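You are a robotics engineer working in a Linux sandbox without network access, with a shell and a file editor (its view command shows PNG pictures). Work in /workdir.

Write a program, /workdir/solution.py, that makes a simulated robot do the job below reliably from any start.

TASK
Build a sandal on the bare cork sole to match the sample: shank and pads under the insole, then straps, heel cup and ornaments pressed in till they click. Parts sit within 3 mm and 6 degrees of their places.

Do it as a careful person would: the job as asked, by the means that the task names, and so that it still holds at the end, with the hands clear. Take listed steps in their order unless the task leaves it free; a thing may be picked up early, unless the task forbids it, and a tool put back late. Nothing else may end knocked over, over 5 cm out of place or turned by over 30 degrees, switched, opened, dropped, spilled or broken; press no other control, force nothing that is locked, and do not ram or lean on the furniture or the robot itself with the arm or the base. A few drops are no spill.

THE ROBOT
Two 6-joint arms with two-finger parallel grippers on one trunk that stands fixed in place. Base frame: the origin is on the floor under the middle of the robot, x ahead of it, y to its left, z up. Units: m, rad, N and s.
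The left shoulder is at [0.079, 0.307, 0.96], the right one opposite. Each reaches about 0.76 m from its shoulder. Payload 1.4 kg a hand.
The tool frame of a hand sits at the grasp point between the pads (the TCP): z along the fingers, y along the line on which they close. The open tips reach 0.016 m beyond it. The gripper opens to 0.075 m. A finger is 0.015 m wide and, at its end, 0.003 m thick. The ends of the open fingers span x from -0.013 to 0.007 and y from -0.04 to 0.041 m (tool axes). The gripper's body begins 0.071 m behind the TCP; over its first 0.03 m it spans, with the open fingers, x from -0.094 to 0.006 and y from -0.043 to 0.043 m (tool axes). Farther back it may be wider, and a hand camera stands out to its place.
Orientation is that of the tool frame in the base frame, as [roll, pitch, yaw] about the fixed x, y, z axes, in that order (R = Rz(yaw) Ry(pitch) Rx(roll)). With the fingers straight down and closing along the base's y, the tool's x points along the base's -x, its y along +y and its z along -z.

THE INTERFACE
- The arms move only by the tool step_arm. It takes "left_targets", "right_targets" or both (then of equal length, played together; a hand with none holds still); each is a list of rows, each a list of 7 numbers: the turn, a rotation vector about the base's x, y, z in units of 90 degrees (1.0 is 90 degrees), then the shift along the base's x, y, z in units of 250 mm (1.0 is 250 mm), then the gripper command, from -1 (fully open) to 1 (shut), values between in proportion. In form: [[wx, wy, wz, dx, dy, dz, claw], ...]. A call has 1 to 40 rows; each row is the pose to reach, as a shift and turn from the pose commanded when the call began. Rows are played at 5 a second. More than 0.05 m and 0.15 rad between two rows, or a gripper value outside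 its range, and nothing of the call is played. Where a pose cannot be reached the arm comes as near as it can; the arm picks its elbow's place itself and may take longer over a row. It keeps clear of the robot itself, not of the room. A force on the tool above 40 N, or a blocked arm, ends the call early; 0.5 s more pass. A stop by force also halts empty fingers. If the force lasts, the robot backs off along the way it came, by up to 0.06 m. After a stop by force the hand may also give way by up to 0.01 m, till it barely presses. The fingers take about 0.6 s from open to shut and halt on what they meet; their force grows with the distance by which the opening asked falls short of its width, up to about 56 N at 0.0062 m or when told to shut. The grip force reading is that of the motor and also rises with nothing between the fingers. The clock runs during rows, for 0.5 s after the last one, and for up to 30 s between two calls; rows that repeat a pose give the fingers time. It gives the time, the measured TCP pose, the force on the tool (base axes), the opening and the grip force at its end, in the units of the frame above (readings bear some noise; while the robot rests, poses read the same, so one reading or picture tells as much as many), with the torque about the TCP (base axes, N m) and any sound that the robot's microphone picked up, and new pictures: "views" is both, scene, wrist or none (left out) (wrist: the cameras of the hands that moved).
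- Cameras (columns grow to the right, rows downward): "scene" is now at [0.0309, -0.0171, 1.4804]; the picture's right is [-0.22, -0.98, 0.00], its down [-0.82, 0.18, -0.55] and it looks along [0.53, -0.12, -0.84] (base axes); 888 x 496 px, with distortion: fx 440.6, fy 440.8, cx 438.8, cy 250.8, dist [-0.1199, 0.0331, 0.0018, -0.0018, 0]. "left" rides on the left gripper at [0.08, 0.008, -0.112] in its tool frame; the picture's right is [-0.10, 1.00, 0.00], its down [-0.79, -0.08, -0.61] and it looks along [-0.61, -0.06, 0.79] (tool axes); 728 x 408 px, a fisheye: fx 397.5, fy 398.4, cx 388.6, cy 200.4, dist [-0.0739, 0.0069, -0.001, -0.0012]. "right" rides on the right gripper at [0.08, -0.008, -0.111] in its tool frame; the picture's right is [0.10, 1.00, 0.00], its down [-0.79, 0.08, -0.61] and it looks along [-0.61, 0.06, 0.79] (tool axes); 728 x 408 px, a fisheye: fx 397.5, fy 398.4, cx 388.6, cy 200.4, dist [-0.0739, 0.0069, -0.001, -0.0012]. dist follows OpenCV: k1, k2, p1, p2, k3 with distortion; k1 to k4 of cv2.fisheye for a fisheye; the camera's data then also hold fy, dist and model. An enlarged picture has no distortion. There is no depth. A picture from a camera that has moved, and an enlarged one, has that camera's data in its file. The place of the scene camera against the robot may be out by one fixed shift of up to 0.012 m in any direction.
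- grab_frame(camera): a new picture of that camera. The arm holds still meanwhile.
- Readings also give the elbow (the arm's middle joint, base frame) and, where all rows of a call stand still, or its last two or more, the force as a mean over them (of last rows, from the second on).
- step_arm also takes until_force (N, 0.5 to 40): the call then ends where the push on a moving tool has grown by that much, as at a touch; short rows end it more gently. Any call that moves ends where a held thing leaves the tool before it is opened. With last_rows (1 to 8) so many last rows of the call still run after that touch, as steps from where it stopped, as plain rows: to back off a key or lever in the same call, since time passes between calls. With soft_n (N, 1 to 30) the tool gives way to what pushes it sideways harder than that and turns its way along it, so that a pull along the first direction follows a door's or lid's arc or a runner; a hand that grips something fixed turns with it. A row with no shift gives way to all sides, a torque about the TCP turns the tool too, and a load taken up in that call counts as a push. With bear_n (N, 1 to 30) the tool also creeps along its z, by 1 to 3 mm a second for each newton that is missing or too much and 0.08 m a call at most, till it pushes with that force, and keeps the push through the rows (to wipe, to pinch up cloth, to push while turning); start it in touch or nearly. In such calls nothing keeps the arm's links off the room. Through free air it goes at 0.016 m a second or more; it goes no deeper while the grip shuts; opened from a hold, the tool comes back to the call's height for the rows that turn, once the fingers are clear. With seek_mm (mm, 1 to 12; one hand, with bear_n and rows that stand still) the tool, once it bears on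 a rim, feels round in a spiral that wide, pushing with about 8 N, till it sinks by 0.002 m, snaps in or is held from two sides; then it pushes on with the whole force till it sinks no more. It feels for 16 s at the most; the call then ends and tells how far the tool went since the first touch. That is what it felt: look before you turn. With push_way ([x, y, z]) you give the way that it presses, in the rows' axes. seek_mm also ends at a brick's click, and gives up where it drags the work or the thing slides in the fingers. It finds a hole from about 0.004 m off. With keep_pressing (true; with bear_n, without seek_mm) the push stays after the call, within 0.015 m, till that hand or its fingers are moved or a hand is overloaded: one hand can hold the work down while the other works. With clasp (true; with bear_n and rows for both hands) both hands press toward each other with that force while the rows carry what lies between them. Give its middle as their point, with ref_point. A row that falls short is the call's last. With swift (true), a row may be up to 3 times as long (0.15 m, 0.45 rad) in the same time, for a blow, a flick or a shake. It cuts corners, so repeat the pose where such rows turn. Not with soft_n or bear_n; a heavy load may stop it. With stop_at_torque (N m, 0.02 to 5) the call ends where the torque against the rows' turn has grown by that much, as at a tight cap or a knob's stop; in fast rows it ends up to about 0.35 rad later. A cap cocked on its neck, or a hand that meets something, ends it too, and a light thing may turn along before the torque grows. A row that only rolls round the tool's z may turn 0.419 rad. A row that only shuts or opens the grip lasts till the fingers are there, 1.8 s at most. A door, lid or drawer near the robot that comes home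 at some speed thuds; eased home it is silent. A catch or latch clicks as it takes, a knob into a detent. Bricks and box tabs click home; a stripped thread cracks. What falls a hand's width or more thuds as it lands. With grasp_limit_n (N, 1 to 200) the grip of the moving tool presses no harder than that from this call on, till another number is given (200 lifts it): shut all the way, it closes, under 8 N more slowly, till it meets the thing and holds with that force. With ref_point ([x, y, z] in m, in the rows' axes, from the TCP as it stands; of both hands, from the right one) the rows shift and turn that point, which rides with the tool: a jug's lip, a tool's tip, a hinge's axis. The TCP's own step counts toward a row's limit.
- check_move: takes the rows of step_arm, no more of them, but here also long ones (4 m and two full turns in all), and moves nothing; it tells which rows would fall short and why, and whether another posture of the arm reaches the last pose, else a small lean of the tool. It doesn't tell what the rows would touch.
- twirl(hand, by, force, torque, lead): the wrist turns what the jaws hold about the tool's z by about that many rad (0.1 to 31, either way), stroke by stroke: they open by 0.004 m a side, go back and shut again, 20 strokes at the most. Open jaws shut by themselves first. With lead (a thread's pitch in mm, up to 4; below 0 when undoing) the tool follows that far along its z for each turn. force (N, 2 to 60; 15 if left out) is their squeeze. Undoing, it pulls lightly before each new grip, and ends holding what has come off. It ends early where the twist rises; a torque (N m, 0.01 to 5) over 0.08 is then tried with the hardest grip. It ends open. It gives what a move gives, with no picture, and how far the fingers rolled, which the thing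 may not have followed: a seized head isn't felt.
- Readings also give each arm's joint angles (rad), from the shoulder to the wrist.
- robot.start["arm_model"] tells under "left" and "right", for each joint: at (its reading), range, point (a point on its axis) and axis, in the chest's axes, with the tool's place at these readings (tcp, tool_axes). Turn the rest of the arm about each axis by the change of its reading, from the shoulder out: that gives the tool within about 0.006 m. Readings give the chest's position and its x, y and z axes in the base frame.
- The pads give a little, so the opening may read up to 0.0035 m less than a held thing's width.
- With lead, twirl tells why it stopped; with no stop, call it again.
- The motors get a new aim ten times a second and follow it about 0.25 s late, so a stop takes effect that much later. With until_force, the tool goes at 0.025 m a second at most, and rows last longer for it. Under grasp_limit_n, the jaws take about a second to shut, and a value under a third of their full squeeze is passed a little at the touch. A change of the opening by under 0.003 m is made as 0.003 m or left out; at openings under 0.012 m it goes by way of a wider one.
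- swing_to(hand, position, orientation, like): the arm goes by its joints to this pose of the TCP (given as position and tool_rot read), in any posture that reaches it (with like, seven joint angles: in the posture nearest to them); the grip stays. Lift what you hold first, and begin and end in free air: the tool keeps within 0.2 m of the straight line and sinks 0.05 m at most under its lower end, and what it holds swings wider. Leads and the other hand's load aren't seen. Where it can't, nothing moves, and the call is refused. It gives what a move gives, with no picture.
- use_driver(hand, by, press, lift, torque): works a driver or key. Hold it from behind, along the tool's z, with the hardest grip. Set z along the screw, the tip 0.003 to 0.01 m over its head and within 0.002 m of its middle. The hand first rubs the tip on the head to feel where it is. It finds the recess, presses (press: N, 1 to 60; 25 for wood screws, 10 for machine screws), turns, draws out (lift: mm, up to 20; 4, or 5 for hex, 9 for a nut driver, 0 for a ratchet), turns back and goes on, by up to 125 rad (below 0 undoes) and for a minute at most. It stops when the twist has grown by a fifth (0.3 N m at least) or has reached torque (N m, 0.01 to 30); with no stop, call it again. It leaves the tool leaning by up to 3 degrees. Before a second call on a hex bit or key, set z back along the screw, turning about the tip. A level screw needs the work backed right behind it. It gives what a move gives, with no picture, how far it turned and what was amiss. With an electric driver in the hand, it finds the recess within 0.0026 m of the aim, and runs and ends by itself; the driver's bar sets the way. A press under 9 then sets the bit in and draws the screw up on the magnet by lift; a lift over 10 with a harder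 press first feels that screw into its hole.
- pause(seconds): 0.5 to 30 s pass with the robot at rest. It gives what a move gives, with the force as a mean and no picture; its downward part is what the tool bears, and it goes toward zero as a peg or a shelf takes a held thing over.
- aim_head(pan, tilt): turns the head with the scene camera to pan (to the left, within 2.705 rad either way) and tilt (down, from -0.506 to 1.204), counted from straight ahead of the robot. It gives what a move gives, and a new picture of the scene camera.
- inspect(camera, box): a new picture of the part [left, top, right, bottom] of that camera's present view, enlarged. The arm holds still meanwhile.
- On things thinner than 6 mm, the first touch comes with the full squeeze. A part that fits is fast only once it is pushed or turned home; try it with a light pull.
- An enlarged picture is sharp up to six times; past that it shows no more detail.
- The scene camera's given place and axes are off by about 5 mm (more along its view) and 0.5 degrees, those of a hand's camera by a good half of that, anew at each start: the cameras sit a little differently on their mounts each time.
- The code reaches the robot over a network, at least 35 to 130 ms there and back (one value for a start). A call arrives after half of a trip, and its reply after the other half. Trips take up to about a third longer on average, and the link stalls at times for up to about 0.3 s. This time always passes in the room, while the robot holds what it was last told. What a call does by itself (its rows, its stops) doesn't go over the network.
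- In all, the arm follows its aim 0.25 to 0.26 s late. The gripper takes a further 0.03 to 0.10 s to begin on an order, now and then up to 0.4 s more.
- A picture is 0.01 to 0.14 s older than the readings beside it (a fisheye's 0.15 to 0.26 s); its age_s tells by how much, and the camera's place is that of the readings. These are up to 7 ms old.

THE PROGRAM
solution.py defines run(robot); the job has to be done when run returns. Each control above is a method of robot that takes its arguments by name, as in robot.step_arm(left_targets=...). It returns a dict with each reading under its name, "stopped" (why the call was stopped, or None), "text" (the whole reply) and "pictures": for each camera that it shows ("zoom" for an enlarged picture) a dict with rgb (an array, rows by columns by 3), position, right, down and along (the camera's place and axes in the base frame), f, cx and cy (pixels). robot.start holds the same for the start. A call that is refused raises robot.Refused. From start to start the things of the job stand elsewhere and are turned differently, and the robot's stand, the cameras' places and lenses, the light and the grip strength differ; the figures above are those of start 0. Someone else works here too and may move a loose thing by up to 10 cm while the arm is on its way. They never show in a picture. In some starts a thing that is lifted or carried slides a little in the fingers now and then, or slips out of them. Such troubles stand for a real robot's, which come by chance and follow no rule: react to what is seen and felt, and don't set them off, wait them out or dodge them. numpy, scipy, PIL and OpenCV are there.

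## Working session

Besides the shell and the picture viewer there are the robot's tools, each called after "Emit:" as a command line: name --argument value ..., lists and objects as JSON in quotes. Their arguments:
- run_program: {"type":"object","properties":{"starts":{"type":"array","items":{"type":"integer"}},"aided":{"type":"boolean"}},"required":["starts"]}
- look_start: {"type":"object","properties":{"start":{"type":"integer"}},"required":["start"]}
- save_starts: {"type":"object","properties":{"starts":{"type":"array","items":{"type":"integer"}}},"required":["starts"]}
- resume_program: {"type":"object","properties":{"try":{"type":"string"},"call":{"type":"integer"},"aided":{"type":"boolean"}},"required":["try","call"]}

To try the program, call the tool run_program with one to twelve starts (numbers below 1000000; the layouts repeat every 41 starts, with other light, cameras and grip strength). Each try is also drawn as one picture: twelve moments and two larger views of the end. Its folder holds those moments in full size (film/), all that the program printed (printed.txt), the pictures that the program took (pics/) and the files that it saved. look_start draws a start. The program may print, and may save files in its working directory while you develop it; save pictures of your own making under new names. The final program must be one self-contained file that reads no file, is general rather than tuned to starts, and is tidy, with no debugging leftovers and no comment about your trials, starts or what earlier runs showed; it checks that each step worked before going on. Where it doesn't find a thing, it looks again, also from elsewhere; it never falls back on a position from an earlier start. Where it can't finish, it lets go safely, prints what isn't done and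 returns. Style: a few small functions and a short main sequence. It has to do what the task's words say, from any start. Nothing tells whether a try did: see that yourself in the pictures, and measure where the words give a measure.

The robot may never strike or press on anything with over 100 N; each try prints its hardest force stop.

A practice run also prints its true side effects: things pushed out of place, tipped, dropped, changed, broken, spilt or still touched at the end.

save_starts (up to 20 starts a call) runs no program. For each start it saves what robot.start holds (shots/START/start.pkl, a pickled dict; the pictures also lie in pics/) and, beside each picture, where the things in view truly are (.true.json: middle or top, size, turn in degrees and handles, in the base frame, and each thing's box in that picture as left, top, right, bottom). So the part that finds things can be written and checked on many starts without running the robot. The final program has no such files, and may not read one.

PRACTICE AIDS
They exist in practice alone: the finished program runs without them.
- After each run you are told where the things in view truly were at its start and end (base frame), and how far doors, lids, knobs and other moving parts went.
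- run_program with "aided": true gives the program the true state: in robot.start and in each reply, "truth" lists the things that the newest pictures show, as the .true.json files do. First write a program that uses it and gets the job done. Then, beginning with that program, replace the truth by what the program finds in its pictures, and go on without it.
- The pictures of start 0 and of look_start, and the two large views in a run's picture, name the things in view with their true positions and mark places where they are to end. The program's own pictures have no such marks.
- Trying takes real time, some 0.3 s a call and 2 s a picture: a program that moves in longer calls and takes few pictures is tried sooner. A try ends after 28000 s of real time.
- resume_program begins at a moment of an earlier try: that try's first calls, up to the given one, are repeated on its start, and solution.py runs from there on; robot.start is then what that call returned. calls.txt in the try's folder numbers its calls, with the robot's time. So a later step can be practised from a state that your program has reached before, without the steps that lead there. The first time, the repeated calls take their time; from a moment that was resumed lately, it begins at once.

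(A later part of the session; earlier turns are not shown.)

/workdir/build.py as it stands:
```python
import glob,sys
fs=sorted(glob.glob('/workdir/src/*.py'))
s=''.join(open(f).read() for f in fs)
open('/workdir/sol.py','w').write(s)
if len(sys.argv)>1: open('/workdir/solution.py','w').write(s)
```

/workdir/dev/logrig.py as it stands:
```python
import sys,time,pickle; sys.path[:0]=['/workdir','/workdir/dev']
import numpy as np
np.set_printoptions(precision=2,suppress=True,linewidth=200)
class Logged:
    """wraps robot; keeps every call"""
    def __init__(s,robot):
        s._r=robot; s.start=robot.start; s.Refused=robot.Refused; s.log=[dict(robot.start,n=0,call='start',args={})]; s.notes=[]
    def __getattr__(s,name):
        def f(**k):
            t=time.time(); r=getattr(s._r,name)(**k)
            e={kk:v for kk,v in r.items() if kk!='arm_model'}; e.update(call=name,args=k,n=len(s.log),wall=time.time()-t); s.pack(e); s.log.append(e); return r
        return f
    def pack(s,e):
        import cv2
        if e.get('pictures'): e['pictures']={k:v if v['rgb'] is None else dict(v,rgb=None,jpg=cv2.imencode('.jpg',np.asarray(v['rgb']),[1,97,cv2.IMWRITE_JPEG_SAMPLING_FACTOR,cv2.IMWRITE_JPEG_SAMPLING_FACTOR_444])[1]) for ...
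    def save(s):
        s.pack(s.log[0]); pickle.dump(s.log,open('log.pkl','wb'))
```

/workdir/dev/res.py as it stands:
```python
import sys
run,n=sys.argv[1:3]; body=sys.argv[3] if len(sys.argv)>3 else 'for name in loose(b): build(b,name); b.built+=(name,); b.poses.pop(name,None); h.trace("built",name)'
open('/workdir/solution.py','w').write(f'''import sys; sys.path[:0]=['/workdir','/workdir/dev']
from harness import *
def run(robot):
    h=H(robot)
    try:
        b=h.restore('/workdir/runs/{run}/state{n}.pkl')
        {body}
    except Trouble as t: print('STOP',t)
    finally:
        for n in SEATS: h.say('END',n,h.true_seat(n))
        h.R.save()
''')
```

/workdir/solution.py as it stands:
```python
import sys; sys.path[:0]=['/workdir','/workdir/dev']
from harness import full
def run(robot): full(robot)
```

```bash
cd /workdir; cat src/40_find.py; cat src/70_bench.py
```

```text
# ---------------------------------------------------------------- finding things on the table

TABLE_Z, TABLE_SIZE = 0.74, np.array([0.42, 1.2])
TILTS = {**dict.fromkeys(PADS, (0, 90)), **dict.fromkeys(ARCHES, (90, 0, 180)), "heel cup": (90, 0, -148),
         "small stud": (0, 43, 90, 140, 180), "large stud": (0, 32, 90, 180), "buckle": (0, 90, 180)}
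SUPPORTS = {"shank": ("block", 0.012), "insole": ("rest", 0.014), "buckle": ("stand", 0.018)}
STUDS = ("small stud", "large stud")
ROUND = ("heel pad", *STUDS)
SEARCH_ORDER = (("sole",), ("sample",), ("insole", "buckle", "shank", *PADS), ("stand",), ("sign",),
                ("heel cup", *ARCHES), ("large stud", "small stud"))
REVERSIBLE = ("shank", "forefoot pad", "buckle", *ARCHES)
PROPS = [np.eye(3), *turn(0, [-0.45, 0.45]), *turn(1, [-0.45, 0.45])]


def lying(name, tilt, x=0.0, y=0.0, yaw=0.0, level=0.0, prop=PROPS[0]):
    """Pose of a thing that rests, tilted by so many degrees and perhaps propped up, with its middle over (x, y)."""
    solid, R = SOLIDS[name], prop @ turn(0, np.radians(tilt))
    base = np.r_[(R @ solid.middle)[:2], (solid.points @ R[2]).min()]
    return pose(turn(2, yaw), [x, y, TABLE_Z + level]) @ pose(R, -base)


def middle_of(name, T):
    return apply(T, SOLIDS[name].middle[None])[..., 0, :]


def turned(name, T, R):
    """The pose of a thing after a turn about its middle."""
    return shift(middle_of(name, T)) @ pose(R) @ shift(-middle_of(name, T)) @ T


def top_of(name, T):
    """The middle of a part's upper face."""
    points = SOLIDS[name].skin[0]
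    return (T @ shift(0, 0, points[np.hypot(*points.T[:2]) < 0.003, 2].max()))[:3, 3]


def lowest(name, T):
    """Height of a thing's lowest point over the table."""
    return apply(T, SOLIDS[name].points)[:, 2].min() - TABLE_Z


def tilt_of(T):
    return np.degrees(np.arccos(np.clip(T[2, 2], -1, 1)))


def settled(name, T):
    """The resting pose that is nearest to T."""
    x, y, _ = middle_of(name, T)
    tilt = -tilt_of(T) if name == "heel cup" and T[2, 1] < 0 else tilt_of(T)
    tilt = min(TILTS.get(name, (0,)), key=lambda t: abs(t - tilt))
    yaw = np.arctan2(T[0, 2], -T[1, 2]) if 0 < tilt < 180 else np.arctan2(T[1, 0], T[0, 0])
    return lying(name, tilt, x, y, yaw, min(levels_of(name), key=lambda level: abs(level - lowest(name, T))))


def afloat(name, T):
    """The pose T, raised if it seems to be sunk into the table."""
    return raised(T, max(0, -lowest(name, T)))


def perched(name, T):
    """Whether a part lies on or against another thing."""
    rest = settled(name, T)
    heights = np.sort(apply(np.array([afloat(name, T), rest]), SOLIDS[name].points)[..., 2])
    return name in SEATS and (np.abs(heights[0] - heights[1]).max() > 0.007 or abs(tilt_of(T) - tilt_of(rest)) > 12)


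def unseated(name, T, seat_pose):
    """The farthest that a point of the part lies from its place; a round part may be turned."""
    off = gap(T, seat_pose) * [1, 1, 1, 1, 1, name not in ROUND]
    return np.linalg.norm(off[:3] + np.cross(off[3:], SOLIDS[name].points @ T[:3, :3].T), axis=1).max()


def twins_of(name):
    """Turns that leave a part looking the same."""
    count = 24 if name in ROUND else 2 if name in REVERSIBLE else 1
    return pose(turn(2, np.arange(count) * 2 * np.pi / count))


def levels_of(name):
    return (SUPPORTS[name][1], 0.0) if name in SUPPORTS else (0.0,)


def yaws_of(name, tilt, step):
    if name == "sign" or name in ROUND and tilt % 180 == 0:
        return np.zeros(1)
    return np.arange(0, np.pi if name in REVERSIBLE and tilt % 180 == 0 else 2 * np.pi, np.radians(step))


def top_view(shots, size=0.0006):
    """One picture, looking straight down, from several that were taken from the same place."""
    first = Picture(shots[0])
    eye, R = first.T[:3, 3], np.array([[0, -1, 0], [-1, 0, 0], [0, 0, -1.0]])
    f, centre = (eye[2] - TABLE_Z) / size, (np.array([0.9, 0.92]) - eye[1::-1]) / size
    rgb = np.zeros((int(0.82 / size), int(1.7 / size), 3), np.uint8)
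    back = np.linalg.inv([[f, 0, centre[0] - 0.5], [0, f, centre[1] - 0.5], [0, 0, 1]])
    for p in map(Picture, shots):
        warp = np.array([[p.f, 0, p.centre[0]], [0, p.f, p.centre[1]], [0, 0, 1]]) @ p.T[:3, :3].T @ R @ back
        cv2.warpPerspective(p.rgb, warp, rgb.shape[1::-1], rgb, cv2.INTER_LINEAR | cv2.WARP_INVERSE_MAP,
                            cv2.BORDER_TRANSPARENT)
    return Picture({"rgb": rgb, "f": f, "cx": centre[0], "cy": centre[1]}, pose(R, eye))


def ground(picture, pixels, height=TABLE_Z):
    """Where the rays of these pixels come down to that height."""
    rays = np.concatenate([(pixels - picture.centre) / picture.f, np.ones(pixels.shape[:-1] + (1,))], -1)
    rays = rays @ picture.T[:3, :3].T
    return picture.T[:3, 3] + rays * (height - picture.T[2, 3]) / np.minimum(rays[..., 2:], -1e-3)


def find_table(view):
    """Near right and far left corner of the table's top."""
    step = 0.004
    grid = np.stack(np.meshgrid(np.arange(0.1, 0.92, step), np.arange(-0.9, 1.0, step), [TABLE_Z], indexing="ij"), -1)[:, :, 0]
    tones = view.read(view.pixels(grid), 1.5)
    central = (np.abs(grid[..., 0] - 0.48) < 0.1) & (np.abs(grid[..., 1]) < 0.4)
    off = np.linalg.norm((tones - np.median(tones[central], axis=0)) * [0.2, 1, 1], axis=-1)
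    deep, wide = np.rint(TABLE_SIZE / step).astype(int)
    weights = np.repeat([-4, 0, 1, 4], [8, 3, deep - 8, 8])[:, None] * np.ones(wide)
    sums = cv2.matchTemplate(np.exp(-(off / 0.06) ** 2).astype(np.float32), weights.astype(np.float32), cv2.TM_CCORR)
    row, column = np.unravel_index(sums.argmax(), sums.shape)
    light = np.median(tones[:, column:column + wide, 0], axis=1)
    near_far = np.clip(row + 11 + deep + np.arange(-4, 12), 0, len(light) - 1)
    shadow = near_far[(light - ndimage.median_filter(light, 7))[near_far].argmin()]
    corner = np.array([grid[shadow, 0, 0] - step - TABLE_SIZE[0], grid[0, column, 1]])
    return np.array([corner, corner + TABLE_SIZE])


class Finder:
    """Finds resting things in one picture by their colours, and checks them by their edges."""

    def __init__(self, picture, table, known=()):
        self.picture, self.others, self.close = picture, [], bool(known)
        self.shrink = max(1, round(0.0012 * picture.f / (picture.T[2, 3] - TABLE_Z)))
        tones = picture.tones(0.8)[::self.shrink, ::self.shrink]
        spots = ground(picture, np.indices(tones.shape[1::-1]).T * self.shrink)[..., :2]
        self.on_table = ((spots > table[0] - 0.01) & (spots < table[1])).all(-1)
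        self.inland = self.on_table & (spots > table[0] + 0.025).all(-1)
        self.open = ((spots > table[0] - 0.03) & (spots < table[1] + [0.07, 0.02])).all(-1)
        self.shown, self.level = np.full(self.open.shape, TABLE, np.uint8), np.zeros(self.open.shape)
        for solid, T in known:
            self.explain(solid, T)
        self.tones, self.unlike = tones - np.median(tones[self.on_table & self.open], axis=0), {}
        if self.close:
            near = {m: ndimage.binary_dilation(self.shown == m, iterations=3) for m in np.unique(self.shown)}
            expected = np.any([where & ((self.match(m) > 0.55) | (m == FINGER)) for m, where in near.items()], 0)
            self.open |= ndimage.binary_dilation(self.shown != TABLE, iterations=2) & ~expected

    def match(self, material):
        """How much each pixel is like this material: 1 if alike, 0 if no more so than the table."""
        if material not in self.unlike:
            weights = np.array([0.6 if material in (BLACK, CARD) else 0.25, 1, 1], np.float32)
            apart = np.linalg.norm(TONES[material] * weights) if material not in (TABLE, MIRROR) else np.float32(1e-6)
            self.unlike[material] = np.linalg.norm((self.tones - TONES[material]) * weights, axis=-1) / apart
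        return np.clip(1.3 * (1 - self.unlike[material]), 0, 1)

    def pattern(self, solid, T, cells=26):
        """Pixels of a grid over the solid and the material that each shows, and pixels all round it."""
        pixels = self.picture.pixels(apply(T, solid.points))
        pitch = np.ptp(pixels, axis=0).prod() ** 0.5 / cells
        grid = np.stack(np.meshgrid(*map(np.arange, pixels.min(0) - 3 * pitch, pixels.max(0) + 3 * pitch, [pitch] * 2)), -1)
        rays = (grid.reshape(-1, 2) - self.picture.centre) / self.picture.f
        face = solid.hit(inv(self.picture.T) @ T, rays)[1].reshape(grid.shape[:2])
        ring = ndimage.binary_dilation(face >= 0, iterations=3) & ~ndimage.binary_dilation(face >= 0)
        return grid[face >= 0] / self.shrink, solid.material[face[face >= 0]], grid[ring] / self.shrink

    def poses_at(self, name, peak):
        """Poses in which a thing may lie at this place in the picture."""
        level = self.level[tuple(slice(max(0, i - 6), i + 7) for i in peak)].max() * self.close
        tilts = TILTS.get(name, (0,))[:None if self.close else 1 + (name in UPPERS)]
        floors = [level] if level else levels_of(name)[:1 + self.close]
        props = PROPS if level and name in SEATS and name not in STUDS else PROPS[:1]
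        for tilt, floor, prop in itertools.product(tilts, floors, props):
            x, y, _ = ground(self.picture, peak[::-1] * self.shrink, middle_of(name, lying(name, tilt, level=floor, prop=prop))[2])
            yield from (lying(name, tilt, x, y, yaw, floor, prop) for yaw in yaws_of(name, tilt, 12))

    def guesses(self, name, solid):
        """Likely poses of a thing, by colour alone, each with its score."""
        centre = ground(self.picture, np.argwhere(self.on_table).mean(0)[::-1] * self.shrink)
        shares = np.bincount(self.pattern(solid, lying(name, 0, *centre[:2]))[1])
        radius = solid.radius * self.picture.f / (self.picture.T[2, 3] - TABLE_Z) / self.shrink
        maps = {m: cv2.GaussianBlur(self.match(m) * self.open, (0, 0), radius / 25) for m in np.unique(solid.material)}
        own = np.max([maps[m] for m in np.flatnonzero(shares > 0.15 * shares.sum())], axis=0)
        heat = cv2.GaussianBlur(own * (self.inland if name == "shank" else self.on_table), (0, 0), radius / 2.5)
        peaks = np.argwhere((heat == ndimage.maximum_filter(heat, int(radius) + 1)) & (heat > 0.03))
        steps = np.linspace(-0.6, 0.6, 17) * radius
        shifts = np.stack(np.meshgrid(steps, steps), -1).reshape(-1, 1, 2)
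        for peak in sorted(peaks, key=lambda p: -heat[tuple(p)])[:3 if self.close else 5]:
            for T in self.poses_at(name, peak):
                inside, materials, ring = self.pattern(solid, T)
                score = sum(sample(maps[m], inside[materials == m] + shifts).sum(1) for m in np.unique(materials))
                score = (score - 0.7 * sample(own, ring + shifts).sum(1)) / len(inside)
                middle = middle_of(name, T)
                spot = ground(self.picture, (peak[::-1] + shifts[score.argmax(), 0]) * self.shrink, middle[2])
                yield score.max(), shift(spot - middle) @ T

    def check(self, name, solid, guess, askew=False):
        height, lean = (0.01, 0.2) if askew or perched(name, guess) else (0.002, 0.01)
        prior = belief(guess, shift(middle_of(name, guess)), [0.01, 0.01, height, lean, lean, 0.2])
        reaches = (12, 8) * (1 + askew) + (5, 5 if self.close and name in STUDS else 3)
        return Fit([(self.picture, self.others)], solid, guess, prior, reaches, count=250)

    def leathery(self, solid, T):
        """How much like leather a close picture is where a part at T would show against another colour."""
        pixels = self.pattern(solid, T)[0]
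        rays = (pixels * self.shrink - self.picture.centre) / self.picture.f
        nearest = np.argmin([thing.hit(inv(self.picture.T) @ place, rays)[0] for thing, place in [(solid, T), *self.others]], 0)
        shown = (nearest == 0) & ((pixels > 0) & (pixels < self.shown.shape[::-1])).all(1)
        telling = shown * sample(np.float32(self.shown != LEATHER), pixels[None])[0]
        return telling @ sample(self.match(LEATHER), pixels[None])[0] / max(telling.sum(), 0.3 * len(pixels), 1)

    def rate(self, name, solid, score, guess, askew=False):
        """A mark from 0 to 1 for a guess with this score by colour, and the pose that it leads to."""
        fit = self.check(name, solid, guess, askew)
        if self.close and name in UPPERS and fit.quality > 0.72 and fit.seen > 110:
            score = max(score, self.leathery(solid, fit.T) - 0.3)
        return min(1, score / 0.5) * fit.quality * (fit.seen > 60) - 0.1 * askew, fit.T

    def find(self, name, solid):
        """A score from 0 to 1 and the best pose for a thing. A part that fits poorly may have rolled or be leaning."""
        ranked = sorted(self.guesses(name, solid), key=lambda guess: -guess[0])
        tilts, best = [round(tilt_of(T)) for _, T in ranked], (0, None)
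        guesses = [guess for i, guess in enumerate(ranked) if i < (12 if self.close else 5) or tilts.index(tilts[i]) == i]
        for askew in (False, True):
            if not askew or best[0] < 0.6 and (name == "heel cup" or self.close and name in SEATS):
                least = (0.1 if self.close and name in UPPERS else 0.2) * (1 + askew)
                best = max([best] + [self.rate(name, solid, score, T, askew) for score, T in guesses if score > least],
                           key=lambda found: found[0])
        return best

    def search(self, solids, last):
        """Poses of those things that the picture shows: first those that are where they were, then the large and plain."""
        marks = {name: self.rate(name, solid, 1 - self.close, last[name]) for name, solid in solids.items() if name in last}
        poses = {name: T for name, (mark, T) in marks.items() if mark > 0.65}
        for name, T in poses.items():
            self.explain(solids[name], T)
        for group in SEARCH_ORDER:
            found = {name: self.find(name, solids[name]) for name in group if name in solids and name not in poses}
            while found and max(score for score, _ in found.values()) > (0.58 if self.close else 0.4):
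                name = max(found, key=lambda n: found[n][0])
                poses[name] = found.pop(name)[1]
                self.explain(solids[name], poses[name])
                for other, (_, T) in found.items():
                    if T is not None and np.linalg.norm(middle_of(other, T) - middle_of(name, poses[name])) < 0.05:
                        found[other] = self.find(other, solids[other])
            for name in set(found) & set(last) - set(SEATS):
                self.explain(solids[name], last[name])
        return poses

    def explain(self, solid, T):
        """Leaves the pixels of a thing that was found out of further searches, and notes what they should show."""
        self.others.append((solid, T))
        points, materials = apply(T, solid.skin[0]), solid.skin[1]
        order = np.argsort(-points @ self.picture.T[:3, 2])
        order = order[self.picture.shows(points[order], self.shrink)]
        where = tuple(np.rint(self.picture.pixels(points[order]) / self.shrink).astype(int).T[::-1])
        self.shown[where], self.level[where] = materials[order], (points[order, 2] - TABLE_Z) * (materials[order] != FINGER)
        self.open &= cv2.dilate(self.shown, np.ones((4, 4), np.uint8)) == TABLE


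# ---------------------------------------------------------------- the bench

class Bench:
    """The hands, and what is known of where things are."""

    def __init__(self, robot):
        self.rig = Rig(robot)
        self.hands = [Hand(self.rig, side) for side in ("left", "right")]
        self.table, self.poses, self.built, self.strayed = None, {}, (), set()
        self.correction = np.eye(4)

    def solid(self, name):
        return sandal(self.built) if name == "sole" else SOLIDS[name]

    def things(self, *without):
        return [(self.solid(name), T) for name, T in self.poses.items() if name not in without]

    def room(self, *without):
        sunk = {name: shift(0, 0, -0.002 if name in ("block", "rest", "stand") else 0) @ T for name, T in self.poses.items()}
        return Room(self.table, [(self.solid(name), T) for name, T in sunk.items() if name not in without])

    def in_view(self, hand, *without, within=0.35):
        """What the hand's camera may see besides these things: the robot's front plate first, the fingers last."""
        near = [(solid, T) for solid, T in self.things(*without) if np.linalg.norm(T[:3, 3] - hand.tool[:3, 3]) < within]
        held = [(SOLIDS[hand.held], hand.tool @ hand.hold)] if hand.held and hand.held not in without else []
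        return [(PLATE, np.eye(4)), *near, *held, (fingers(round(hand.width, 1)), hand.tool)]

    def park(self, hand):
        goal = TUCKED + [1.1 * hand.outward, 0, 0, 0, 0, 0]
        if np.abs(hand.joints - goal).max() > 0.1:
            hand.go(*(route(hand, goal, self.room()) if self.poses else [np.r_[hand.joints[0], goal[1:]], goal]))

    def travel(self, hand, goal):
        """Takes a hand to these joint positions, with the other out of the way."""
        self.park(self.hands[hand is self.hands[0]])
        load = apply(hand.hold, few(SOLIDS[hand.held].skin[0])) if hand.held else None
        hand.go(*route(hand, goal, self.room(), load))


def overview(bench):
    """The table as seen from straight above, put together from enlarged pictures of the head's camera."""
    for hand in bench.hands:
        bench.park(hand)
    lens = bench.rig("aim_head", pan=0.0, tilt=1.0)["pictures"]["scene"]
    shots = []
    for xs, ys in itertools.product(((0.12, 0.34), (0.33, 0.57), (0.56, 0.9)), ((-0.72, -0.23), (-0.24, 0.24), (0.23, 0.72))):
        corners = np.array(list(itertools.product(xs, ys, [TABLE_Z])))
        pixels = np.clip(raw_pixels(lens, apply(inv(Picture(lens).T), corners)), 0, lens["rgb"].shape[1::-1])
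        box = np.r_[pixels.min(0), pixels.max(0)].astype(int).tolist()
        shots.append(bench.rig("inspect", camera="scene", box=box)["pictures"]["zoom"])
    return top_view(shots)


def loose(bench):
    return [name for name in SEATS if name not in bench.built]


def note(bench, found):
    """Takes down the poses of things that were found, and of the supports that some of them lie on."""
    for name, T in found.items():
        if perched(name, T):
            bench.poses[name] = T
            continue
        bench.poses[name] = T = settled(name, T)
        if name in SUPPORTS and T[2, 3] > TABLE_Z + 0.006 and name != "buckle":
            bench.poses.setdefault(SUPPORTS[name][0], raised(T, -SUPPORTS[name][1]))


def wanted(bench):
    """The solids of all things that should be on the table."""
    held = [hand.held for hand in bench.hands]
    return {name: bench.solid(name) for name in ("sole", "sample", "stand", "sign", *loose(bench)) if name not in held}


def survey(bench, least=0.015):
    """Finds what the head's camera shows; what has not moved by so much keeps the place that is known for it."""
    view = overview(bench)
    if bench.table is None:
        bench.table = find_table(view)
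    back = inv(bench.correction)
    found = Finder(view, bench.table + back[:2, 3]).search(wanted(bench), {name: back @ T for name, T in bench.poses.items()})
    for name, T in found.items():
        T = settled(name, bench.correction @ T)
        if name not in bench.poses or unseated(name, T, bench.poses[name]) > least:
            note(bench, {name: T})


def scan(bench, spot, slant):
    """Looks at a spot with a hand's camera for missing things, also on top of others; most steeply if the slant is 0."""
    room = bench.room()
    ways = [(unit(spot - (hand.forward(joints) @ hand.mount)[:3, 3])[2], hand, joints)
            for hand in bench.hands for joints in viewpoints(hand, room, spot, 0.25, 0.33, 0.12)]
    if ways:
        _, hand, joints = sorted(ways, key=lambda way: way[0])[int(slant * len(ways))]
        hand.opening = OPEN
        bench.travel(hand, joints)
        picture = hand.look(spot + level(oblong(0.3, 0.3), 0))
        review(bench, hand, picture, list(bench.poses), 0.025)
        missing = {name: solid for name, solid in wanted(bench).items() if name not in bench.poses}
        seats = {name: bench.poses["sole"] @ SEATS[name] for name in bench.strayed & set(UPPERS)}
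        found = Finder(picture, bench.table, bench.in_view(hand, within=0.8)).search(missing, seats)
        trace("scan", spot * 100, {n: (middle_of(n, T) * 1e3).round() for n, T in found.items()})
        note(bench, found)


def fit_mount(hand, views):
    """Corrects the place of the hand's camera by where it shows the fingers: views are pictures with their openings."""
    T, info = np.eye(4), belief(np.eye(4), hand.mount, [0.002] * 3 + [0.005] * 3)
    for reach in (30, 20, 12, 8, 5, 3, 3):
        H, g = info.copy(), info @ gap(np.eye(4), T)
        for picture, width in views:
            picture = picture.placed(hand.mount)
            outline = Outline(picture, fingers(round(width, 1)), T)
            J, (offset, power) = slopes(picture, outline, T), outline.measure(picture, reach)
            w = np.clip(power / 0.6, 0, 1) ** 2 * ~outline.plain * (outline.points[:, 2] > -0.025) * min(1, outline.spacing / 12)
            w /= ((1 + (offset / (0.5 * reach)) ** 2) * 0.25 * reach) ** 2
            H, g = H + J.T @ (w[:, None] * J), g + J.T @ (w * offset)
        T = nudged(T, np.linalg.solve(H, g))
    hand.mount = inv(T) @ hand.mount


def fit_offsets(bench, sightings, guess):
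    """Joint offsets and the sole's pose that agree with all sightings: hand, joint readings, sole in the camera's frame."""
    def adopt(x):
        for hand, offsets in zip(bench.hands, x[:12].reshape(2, 6)):
            hand.adjust(offsets.copy())
        bench.poses["sole"] = shift(*x[12:14], 0) @ guess @ pose(turn(2, x[14]))

    def errors(x):
        adopt(x)
        gaps = [gap(hand.forward(joints + hand.offsets) @ hand.mount @ seen, bench.poses["sole"])
                for hand, joints, seen in sightings]
        spreads = np.repeat([0.0015, 0.005] * len(gaps) + [0.01, 0.04] * 2 + [0.012], 3)
        return np.r_[np.ravel(gaps), x] / spreads

    adopt(least_squares(errors, np.zeros(15), loss="soft_l1", f_scale=2).x)


def sight_sole(bench, hand):
    """Fits the sole, whose place is only roughly known, to a picture that shows the fingers too."""
    T, solid, own = bench.poses["sole"], bench.solid("sole"), bench.in_view(hand)[-1:]
    picture = hand.look(np.r_[apply(T, solid.points), apply(hand.tool, fingers(hand.opening).points)])
    fit = Fit([(picture, own)], solid, T, belief(T, picture.T, [0.02] * 3 + [0.06] * 3), (30, 24, 16, 12, 8, 5, 3, 3),
              swung(picture, solid, T, 0.05, own), 900)
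    trace("calibration", hand, picture, solid, fit, T, own)
    return picture, fit


def study(bench, hand, guess, sightings):
    """A hand looks at the sole and its own fingers from several sides. Gives the pictures with their openings."""
    fit_offsets(bench, sightings, guess)
    for far, aside in ((0.34, 0.12), (0.38, 0.2), (0.5, 0.25)):
        spots = viewpoints(hand, bench.room(), guess[:3, 3] + TOP * MM * UP, 0.2, far, 0.09, aside)
        if len(spots) > 20:
            break
    apart, views = 10 + hand.forward(spots)[:, 2, 3], []
    for opening in (75, 20, 60, 35, 50, 75, 20, 60, 35):
        hand.opening, goal = opening, spots[apart.argmax()]
        apart = np.minimum(apart, np.linalg.norm((spots - goal) * [1.5, 1, 1, 1, 1, 0.5], axis=1))
        with contextlib.suppress(Trouble):
            bench.travel(hand, goal)
            picture, fit = sight_sole(bench, hand)
            if fit.quality > 0.5:
                views.append((picture.placed(hand.mount), hand.width))
                sightings.append((hand, hand.joints - hand.offsets, inv(picture.T) @ fit.T))
                fit_offsets(bench, sightings, guess)
        if len(views) == 6:
            break
    return views


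def calibrate(bench):
    """Learns where the hands truly are, and does so afresh if the sole was moved meanwhile."""
    for _ in range(3):
        guess, sightings = bench.poses["sole"], []
        views = {hand: study(bench, hand, guess, sightings) for hand in bench.hands}
        bench.poses["sole"] = guess
        survey(bench, 0.005)
        if bench.poses["sole"] is guess:
            break
    for hand in bench.hands:
        if len(views[hand]) < 3:
            raise Trouble("a hand's camera does not make out the sole")
        fit_mount(hand, views[hand])
    fit_offsets(bench, sightings, guess)
    moved_by = shift(bench.poses["sole"][:3, 3] - guess[:3, 3])
    bench.poses.update({name: moved_by @ T for name, T in bench.poses.items() if name != "sole"})
    bench.table, bench.correction = bench.table + moved_by[:2, 3], moved_by @ bench.correction


def trace(*what):
    pass


def reaches(picture, T, first, least=3):
    """Ever shorter distances (pixels) over which to look for edges near a pose, from so many millimetres down."""
    return np.maximum(np.geomspace(first, 0.5, 5) * MM * picture.scale(T[:3, 3]), least)


def doubtful(name, fit, least):
    """Whether a fit is too poor to trust; silver and the buckle's back mirror what is round them, and so show fewer edges."""
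    return fit.quality < least * (0.7 if name == "large stud" or name == "buckle" and fit.T[2, 2] < 0.3 else 1)


def best_fit(fits, enough=0.85):
    """The first of these fits that is good enough, or else the best; a later one has to be clearly better."""
    best = None
    for fit in fits:
        best = fit if best is None or fit.quality > best.quality + 0.05 else best
        if best.quality > enough:
            break
    return best


def unevenness(picture, name, T, others):
    """How far the brightness strays from an even slope where the flat underside of a stud would show."""
    radius, view = SOLIDS[name].high[0] / MM, inv(picture.T)
    face = np.concatenate([level(circle(share * radius, n=40), STUD_PIN) for share in np.linspace(0.4, 0.88, 6)]) * MM
    local = apply(view @ T, face)
    depths = [solid.hit(view @ place, local[:, :2] / local[:, 2:])[0] for solid, place in [(SOLIDS[name], T), *others]]
    face = face[np.min(depths, 0) > local[:, 2] - 0.3 * MM]
    if len(face) < 20:
        return np.inf
    seen = picture.read(picture.pixels(apply(T, face))[None], 0.3 + 0.25 * MM * picture.scale(T[:3, 3]))[0, :, 0]
    strays = least_squares(lambda slope: 100 * face @ slope - seen, np.zeros(3), loss="soft_l1", f_scale=0.003).fun
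    return np.percentile(np.abs(strays), 70)


def refit(bench, hand, picture, name, reach, doubt=0.0):
    """Fits a thing that lies within reach (metres) of its known place to a hand's picture.
    Where the fit is worse than doubt, the thing may have come to lean on another or fallen over."""
    solid, known, others = bench.solid(name), bench.poses[name], bench.in_view(hand, name)
    middle, eye = middle_of(name, known), picture.T[:3, 3]

    def fitted(T, far=1.0, aloft=False):
        height = 0.005 if aloft else 0.002
        roll = 0.15 if aloft else 0.1 if name == "heel cup" or name not in ARCHES and T[2, 2] < 0.95 or T[2, 2] < -0.5 else 0.012
        weights, own = np.array([reach, reach, 2 * height]) ** -2, middle_of(name, T)
        ray = middle_of(name, swung(picture, solid, T, reach, others[-1:])) - eye
        start = shift(eye + far * ray * ((weights * ray) @ (own - eye)) / ((weights * ray) @ ray) - own) @ T
        prior = belief(T, shift(own), [0.01, 0.01, height, roll, roll, 0.1])
        return Fit([(picture, others)], solid, T, prior, reaches(picture, T, 3.5, 5 if name in STUDS else 3), start)

    fit = best_fit(fitted(known, far, perched(name, known)) for far in (1, 0.96, 1.04, 0.92, 1.08))
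    if fit.quality < doubt:
        floors = {0.0, round(max(0, lowest(name, known)), 2)}
        tilted = [fitted(turned(name, known, prop), far, True) for prop in PROPS for far in (1, 1.05)]
        fallen = [fitted(lying(name, tilt, *middle[:2], yaw, floor), 1, floor > 0) for floor in floors if name in CARRIERS
                  for tilt in TILTS[name] for yaw in yaws_of(name, tilt, 30)]
        fit = max(fit, *tilted, *fallen, key=lambda f: f.quality + 0.08 * (f is fit) - 0.04 * (f in tilted))
    if doubt and name in STUDS:
        ways = [fit, fitted(fit.T @ pose(turn(0, np.pi), [0, 0, 16.2 * MM]), 1, perched(name, fit.T))]
        dome, pin = sorted(ways, key=lambda f: f.T[:3, 2] @ (middle - eye))
        trace("evenness", dome.quality, pin.quality, unevenness(picture, name, pin.T, others[-1:]) * 100)
        even = unevenness(picture, name, pin.T, others[-1:]) < 0.027
        fit = pin if pin.quality - dome.quality > (-0.27 if even else 0.15) else dome
    trace(name, hand, picture, solid, fit, known, others)
    return fit


def review(bench, hand, picture, names, reach):
    """Corrects the places of those of these things that a hand's picture shows."""
    for name in names:
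        middle = middle_of(name, bench.poses[name])
        if name not in ("block", "rest") and picture.shows(middle) and np.linalg.norm(middle - picture.T[:3, 3]) < 0.38:
            fit = refit(bench, hand, picture, name, reach)
            if fit.quality > 0.65 and fit.seen > 100:
                note(bench, {name: fit.T})


def watch(bench, hand, name, reach, wide=False):
    """Looks at a loose part and notes where it is; a wide look notes its neighbours too."""
    points = apply(bench.poses[name], SOLIDS[name].points)
    margin = (0.09 if wide else reach) * np.array([[1, 0, 0], [-1, 0, 0], [0, 1, 0], [0, -1, 0]])
    picture = hand.look((few(points)[:, None] + margin).reshape(-1, 3))
    fit = refit(bench, hand, picture, name, reach, 0.88 if name in bench.strayed else 0.65)
    if doubtful(name, fit, 0.45 if name in bench.strayed else 0.55):
        raise Trouble(f"the {name} is not where it was")
    bench.poses[name] = fit.T
    if wide:
        review(bench, hand, picture, [other for other in bench.poses if other != name], reach)
```

```bash
cd /workdir; cat dev/harness.py | head -120; sed -n '360,385p' runs/081_start125/calls.txt | cut -c1-200
```

```text
import sys,time,pickle,os; sys.path[:0]=['/workdir','/workdir/dev']
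import sol
from sol import *
from logrig import Logged
np.set_printoptions(precision=1,suppress=True,linewidth=200)
U=np.array([1e3]*3+[57.3]*3)
class H:
    def __init__(s,robot):
        s.R=Logged(robot); s.out=open('trace.txt','w'); s.fits=[]; s.t0=time.time(); sol.trace=s.trace; s.bench=None; s.current=None
    def say(s,*a):
        with np.printoptions(precision=1,suppress=True): print(f'[{len(s.R.log)-1}]',*a,flush=True,file=s.out)
    def trace(s,what,*a):
        if a and isinstance(a[0],Hand) and len(a)>3 and isinstance(a[3],Fit):
            hand,p,solid,fit,T=a[:5]; others=a[5] if len(a)>5 else ()
            o=Outline(p,solid,fit.T,others,700); im=(255*(p.rgb/255.)**.7).astype(np.uint8)
            if len(o.points):
                off,pw=o.measure(p,3)
                for x,u,b in zip(o.pixels,off,pw): cv2.circle(im,tuple((x*16).astype(int)),16,(0,255,0) if abs(u)<1.5 and b>.3 else (255,0,255),-1,cv2.LINE_AA,4)
            n=len(s.R.log)-1; cv2.imwrite(f'f{n:04d}_{what.replace(" ","_")}.jpg',im[...,::-1])
            s.fits.append((n,what,{k:v for k,v in p.__dict__.items() if k not in('rgb','blurs')},fit.T,T,hand.tool,hand.width)); pickle.dump(s.fits,open('fits.pkl','wb'))
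            s.say(what,hand.side[0],f'q {fit.quality:.2f} n {fit.seen}',gap(fit.T,T)*U)
        elif what=='built': s.say('BUILT',*a,s.true_seat(a[0])); s.check(a[0])
        elif what in("touch","down","aim","pressed","unseated"): s.say(what,*a,s.true_seat(s.current,what not in ("pressed","unseated")))
        elif what=='gripped': s.current=a[0]; s.say(what,*a)
        else: s.say(what,*a)
    def true_seat(s,name,mouth=False):
        from tf import TRUE
        tr=s.truth()
        if 'cork sole' not in tr: return ''
        k=[x for kk,x in tr.items() if kk.startswith(TRUE.get(name,name))]
        if not k: return ''
        S=lying('sole',0,*tr['cork sole']['centre'][:2],np.radians(tr['cork sole']['yaw']))
        return f"TRUE {((np.array(k[0]['centre'])-middle_of(name,S@SEATS[name]))*1e3-UP*DEPTHS[name]*mouth).round(1)} yaw {(k[0]['yaw']-tr['cork sole']['yaw']+90)%180-90} tilt {k[0]['tilt']}"
    def check(s,tag=''):
        b=s.bench; st=dict(table=b.table,poses=b.poses,built=b.built,correction=b.correction,strayed=b.strayed,hands=[{k:v for k,v in h.__dict__.items() if k!='rig'} for h in b.hands])
        n=len(s.R.log)-1; pickle.dump(st,open(f'state{n}.pkl','wb')); s.say('CHECKPOINT',tag,'t',b.rig.readings['time_s'],'wall',round(time.time()-s.t0))
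    def restore(s,path):
        st=pickle.load(open(path,'rb')); b=s.bench=Bench.__new__(Bench); b.rig=Rig(s.R); b.hands=[]
        for d in st.pop('hands'):
            h=Hand.__new__(Hand); h.__dict__.update(dict(tried=[],failed=[],hold=None),**d); h.rig=b.rig; h.nominal=Arm(h.side); b.hands.append(h)
        b.strayed=set(); b.__dict__.update(st); return b
    def truth(s):
        d={}
        for e in s.R.log:
            for t in e.get('truth') or []: d[t['name']]=t
        return d
    def compare(s):
        from tf import TRUE
        np.set_printoptions(precision=1)
        tr=s.truth(); out=[]
        for n,T in s.bench.poses.items():
            k=[x for kk,x in tr.items() if kk.startswith(TRUE.get(n,n))]
            if k: out.append(f"{n[:6]} {(middle_of(n,T)-k[0]['centre'])*1e3}")
        s.say(' '.join(out))

def full(robot):
    h=H(robot); B=sol.Bench
    def bench(r): h.bench=B(r); return h.bench
    sol.Bench=bench; cal=sol.calibrate
    def calibrate(b): cal(b); h.compare(); h.check('calibrated')
    sol.calibrate=calibrate
    try: sol.run(h.R)
    finally:
        for n in SEATS: h.say('END',n,h.true_seat(n))
        h.say('WALL',round(time.time()-h.t0),'MB',__import__('resource').getrusage(0).ru_maxrss//1024); h.R.save()
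360 707.4 s step_arm
361 712.6 s step_arm
362 717.5 s step_arm
363 719.6 s step_arm
364 719.8 s inspect
365 722.7 s step_arm
366 722.8 s inspect
367 725.8 s step_arm
368 727.3 s step_arm
369 729.3 s step_arm
370 729.4 s inspect
371 733.8 s step_arm
372 734.6 s swing_to
373 735.6 s step_arm
374 736.9 s step_arm
375 738.3 s step_arm
376 740.3 s step_arm
377 745.9 s step_arm
378 748.1 s step_arm
379 753.0 s step_arm
380 755.2 s step_arm
381 755.4 s inspect
382 770.0 s step_arm
383 772.4 s step_arm
384 777.4 s step_arm
385 779.4 s step_arm
```

```bash
cd /workdir; cat src/80_work.py
```

```text
# ---------------------------------------------------------------- taking and putting down

SQUEEZE = {"insole": 20, "heel pad": 20, "forefoot pad": 20}
SMALL = ("heel pad", "forefoot pad", *CARRIERS)


def approach(bench, name, plan):
    """Brings a hand close to the part and sees exactly where that lies. Gives the hand, the grasp and the tool's pose."""
    last = None
    for habit in (1, 4, 20, 40, 80, 80):
        hand, grasp, tool = plan.choose(bench.poses[name], bench.room(name), habit)
        off = gap(backed(tool, STANDOFF), hand.tool)
        if hand is last and np.linalg.norm(off[:3]) < 0.006 and np.linalg.norm(off[3:]) < 0.06:
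            return hand, grasp, tool
        hand.opening = grasp.opening if hand is last else max(grasp.opening, 60)
        hovers, play = hand.inverse(np.array([backed(tool, by) for by in (STANDOFF, 0.05, 0.07, 0.09)]))
        clear = (play > 0.03) & (bench.room().clearance(hand, hovers, hand_balls(hand.opening))[0] > 0.01)
        hand.tried = hovers[:1]
        bench.travel(hand, hovers[0 if hand is last else np.flatnonzero(clear).max(initial=0)])
        watch(bench, hand, name, 0.008 if hand is last else 0.025, wide=hand is not last)
        last = hand
    raise Trouble(f"the hand does not get to the {name}")


def held_points(hand):
    return apply(hand.tool @ hand.hold, few(SOLIDS[hand.held].points))


def check_hold(bench, hand, picture=None, spread=(0.001, 0.0003, 0.001, 0.01, 0.03, 0.01)):
    """Measures how the part sits between the fingers, where it may have slid. A small part's range takes a close look."""
    name, tool, wide = hand.held, hand.tool, picture is not None
    picture, solid = picture or hand.look(held_points(hand)), (CLOSE_UP if hand.grasp.final else SOLIDS)[name]
    T, others, pads = tool @ hand.hold, bench.in_view(hand, name), tool @ shift(0, 0, 0.012)

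    def fits():
        slack = belief(T, pads, (0.004, 0.0005, 0.004, 0.04, 0.15, 0.04))
        rough = (Fit([(picture, others)], SOLIDS[name], T, slack, reaches(picture, tool, 5),
                     swung(picture, SOLIDS[name], T, reach, others[-1:])).T for reach in (0.002, 0.012))
        for guess in itertools.chain([T], rough):
            yield Fit([(picture, others)], solid, guess, belief(guess, pads, spread), reaches(picture, tool, 2), count=800)
        for lean in (0, -0.25, 0.25) if name in STUDS and not wide else ():
            guess = turned(name, T, Rotation.from_rotvec(lean * tool[:3, 0]).as_matrix())
            slack = belief(guess, pose(tool[:3, :3], middle_of(name, T)), (0.002, 0.001, 0.002, 0.1, 0.1, 0.1))
            yield Fit([(picture, others)], solid, guess, slack, np.r_[reaches(picture, tool, 3)[:2], reaches(picture, tool, 2)], count=800)

    fit = best_fit(fits(), 0.93 if name in STUDS and not wide else 0.85)
    trace("hold " + name, hand, picture, solid, fit, T, others)
    if doubtful(name, fit, 0.75 if name == "shank" and not wide and not hand.failed else 0.4):
        raise Trouble(f"the {name} is not held as it should be")
    step, ray = middle_of(name, fit.T) - middle_of(name, T), unit(middle_of(name, T) - picture.T[:3, 3])
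    slid = np.ptp(picture.pixels(apply(np.array([fit.T, T]), solid.points)), axis=0).max() / picture.scale(T[:3, 3])
    steady = wide and name in ("shank", *SMALL) and slid < 0.9 * MM
    hand.hold = inv(tool) @ (shift(step - ray * (ray @ step)) @ T if steady else fit.T)
    if wide and name in SMALL and not steady:
        check_hold(bench, hand, spread=(0.004, 0.0005, 0.004, 0.04, 0.1, 0.04))


def feel(hand, name, T, tool):
    """The shift from where a part seems to lie to where it is felt: on its top, or for a stud on the table beside it."""
    ray = unit(middle_of(name, T) - (hand.tool @ hand.mount)[:3, 3])
    opening, height = (hand.opening, TABLE_Z + lowest(name, T)) if name in STUDS else (0, top_of(name, T)[2])
    hand.grip(opening)
    touch = raised(tool, height - apply(tool, tips(0))[:, 2].min())
    hand.reach(backed(raised(touch, 0.007), 0.015), raised(touch, 0.007))
    hand.reach(raised(touch, -0.005), free=False)
    rise = np.clip((hand.tool - touch)[2, 3], -0.006, 0.006)
    trace("felt", name, gap(hand.tool, touch)[:3] * 1000, hand.reading("ft_force"))
    hand.reach(raised(touch, rise + 0.006))
    return shift(rise * np.r_[ray[2] * ray[:2], 1])


def pick(bench, name, plan):
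    hand, grasp, tool = approach(bench, name, plan)
    T, hand.opening = bench.poses[name], grasp.opening
    tilted = perched(name, T) or name not in STUDS and T[2, 2] < 0.99
    if tilted or name in UPPERS or name == "shank" and not grasp.final:
        hand.reach(backed(tool, 0.02), tool)
    else:
        tool = feel(hand, name, T, tool) @ tool
        hand.grip(grasp.opening)
        hand.reach(tool)
    for slack, above in zip(np.linspace(1, 1.5, 6) * MM, np.array([8, 5, 3, 3, 3, 3]) * MM):
        off = gap(tool, hand.tool)
        trace("at grasp", off * 1000)
        if -0.6 < off[2] / slack < 1.1 and np.linalg.norm(off[:3]) < 2.2 * slack:
            break
        if off[2] < -above:
            hand.reach(raised(hand.tool, 0.02))
            raise Trouble("something is in the way of the fingers")
        hand.reach(tool)
    hand.held, hand.grasp, hand.origin = name, grasp, hand.tool
    hand.hold = shift((inv(hand.tool) @ tool)[:3, 3] * [1, 0, 1]) @ inv(grasp.T)
    del bench.poses[name]
    hand.grip(0, grasp_limit_n=SQUEEZE.get(name, 30))
    trace("gripped", name, hand.width, grasp.width, hand.reading("finger_force"))
    if hand.width < 0.4 * grasp.width - 1:
        raise Trouble(f"the fingers missed the {name}")
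    hand.reach(raised(tool, 0.025))
    check_hold(bench, hand, spread=(0.001, 0.0005, 0.001, *[0.02 if name in PADS else 0.04] * 3))
    return hand


def let_go(hand):
    """Opens the fingers and draws them back; gives the pose at which the part was left."""
    T, tool = hand.tool @ hand.hold, hand.tool
    hand.push(tool, T[:3, 3], 0 * UP, 1)
    hand.grip(max(hand.grasp.opening, 13))
    hand.held = None
    hand.reach(tool @ shift(0.008 * hand.grasp.away), tool @ shift(0.025 * hand.grasp.away))
    return T


def put_down(bench, hand, goal):
    name = hand.held
    bench.travel(hand, hand.inverse(raised(goal, 0.02) @ inv(hand.hold))[0])
    with contextlib.suppress(Trouble):
        check_hold(bench, hand)
    hand.reach(raised(goal, 0.005) @ inv(hand.hold), raised(goal, -0.003) @ inv(hand.hold), free=False)
    trace("put down", gap(hand.tool @ hand.hold, goal) * 1000)
    bench.poses[name] = settled(name, let_go(hand))
    bench.strayed |= {name} & set(CARRIERS)


def put_back(bench, hand):
    """Takes what the hand still holds to where it came from."""
    hand.grip(0)
    if hand.width > 1:
        hand.reach(raised(hand.tool, 0.015))
        bench.travel(hand, hand.inverse(raised(hand.origin, 0.02))[0])
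        hand.reach(raised(hand.origin, 0.006), hand.origin, free=False)


def empty(bench, hand, seated):
    """Frees a hand after a mishap; its part is put back unless it is seated."""
    if not seated:
        with contextlib.suppress(*MISHAPS):
            put_back(bench, hand)
    bench.poses[hand.held] = hand.tool @ hand.hold
    with contextlib.suppress(*MISHAPS):
        let_go(hand)
    hand.held = None
```

```bash
cd /workdir; python3 build.py; python3 dev/res.py 081_start125 339; cat solution.py
```

```text
import sys; sys.path[:0]=['/workdir','/workdir/dev']
from harness import *
def run(robot):
    h=H(robot)
    try:
        b=h.restore('/workdir/runs/081_start125/state339.pkl')
        for name in loose(b): build(b,name); b.built+=(name,); b.poses.pop(name,None); h.trace("built",name)
    except Trouble as t: print('STOP',t)
    finally:
        for n in SEATS: h.say('END',n,h.true_seat(n))
        h.R.save()
```

Emit:
resume_program --try "081_start125" --call 339 --aided true

```text
start 125: the program ran to its end; ended at 1013 s after 167 calls; force stops 0; side effects: none; picture: runs/082_start125/film.png
truly, at the start (base frame, m): cork sole middle [0.478, -0.024, 0.757], turned 179.0 degrees; shoe shank middle [0.438, 0.174, 0.755], turned -159.0 degrees; heel pad middle [0.45, 0.319, 0.744], turned 146.0 degrees; forefoot pad middle [0.529, 0.254, 0.744], turned 40.0 degrees; leather insole middle [0.325, 0.26, 0.756], turned -180.0 degrees; heel cup middle [0.606, -0.389, 0.763], turned -66.0 degrees; toe strap middle [0.359, -0.134, 0.749], turned -34.0 degrees; wide strap middle [0.354, 0.066, 0.757], turned -39.0 degrees; instep strap middle [0.413, -0.44, 0.753], turned 21.0 degrees; small dome stud middle [0.468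, -0.43, 0.747], turned -154.0 degrees; sandal buckle middle [0.52, -0.277, 0.762], turned 153.0 degrees; large dome stud middle [0.315, -0.318, 0.747], turned -25.0 degrees; ornament stand middle [0.486, -0.26, 0.749], turned -117.0 degrees; insole rest middle [0.325, 0.262, 0.747], turned -90.0 degrees; shank block middle [0.438, 0.174, 0.746], turned -69.0 degrees; sample sign middle [0.64, -0.205, 0.765], turned -90.0 degrees
truly, at the end (base frame, m): cork sole middle [0.478, -0.024, 0.757], turned 179.0 degrees; shoe shank middle [0.48, -0.007, 0.768], turned 179.0 degrees; heel pad middle [0.48, 0.066, 0.766], turned 176.0 degrees; leather insole middle [0.478, -0.024, 0.773], turned 179.0 degrees; heel cup middle [0.481, 0.075, 0.793], turned 178.0 degrees; toe strap middle [0.473, -0.098, 0.782], turned -1.0 degrees; wide strap middle [0.478, -0.054, 0.791], turned -2.0 degrees; instep strap middle [0.48, -0.002, 0.802], turned 179.0 degrees; small dome stud middle [0.473, -0.098, 0.802], turned -139.0 degrees; sandal buckle middle [0.478, -0.054, 0.818], turned 178.0 degrees; large dome stud middle [0.48, -0.002, 0.842], turned -158.0 degrees; finished sandal middle [0.617, -0.002, 0.795], turned 179.0 degrees; shank block middle [0.438, 0.174, 0.746], turned -69.0 degrees; sample sign middle [0.64, -0.205, 0.765], turned -90.0 degrees; ornament stand middle [0.486, -0.26, 0.749], turned -117.0 degrees; insole rest middle [0.325, 0.262, 0.747], turned -90.0 degrees
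heel cup: the heel cup is not where it was
```

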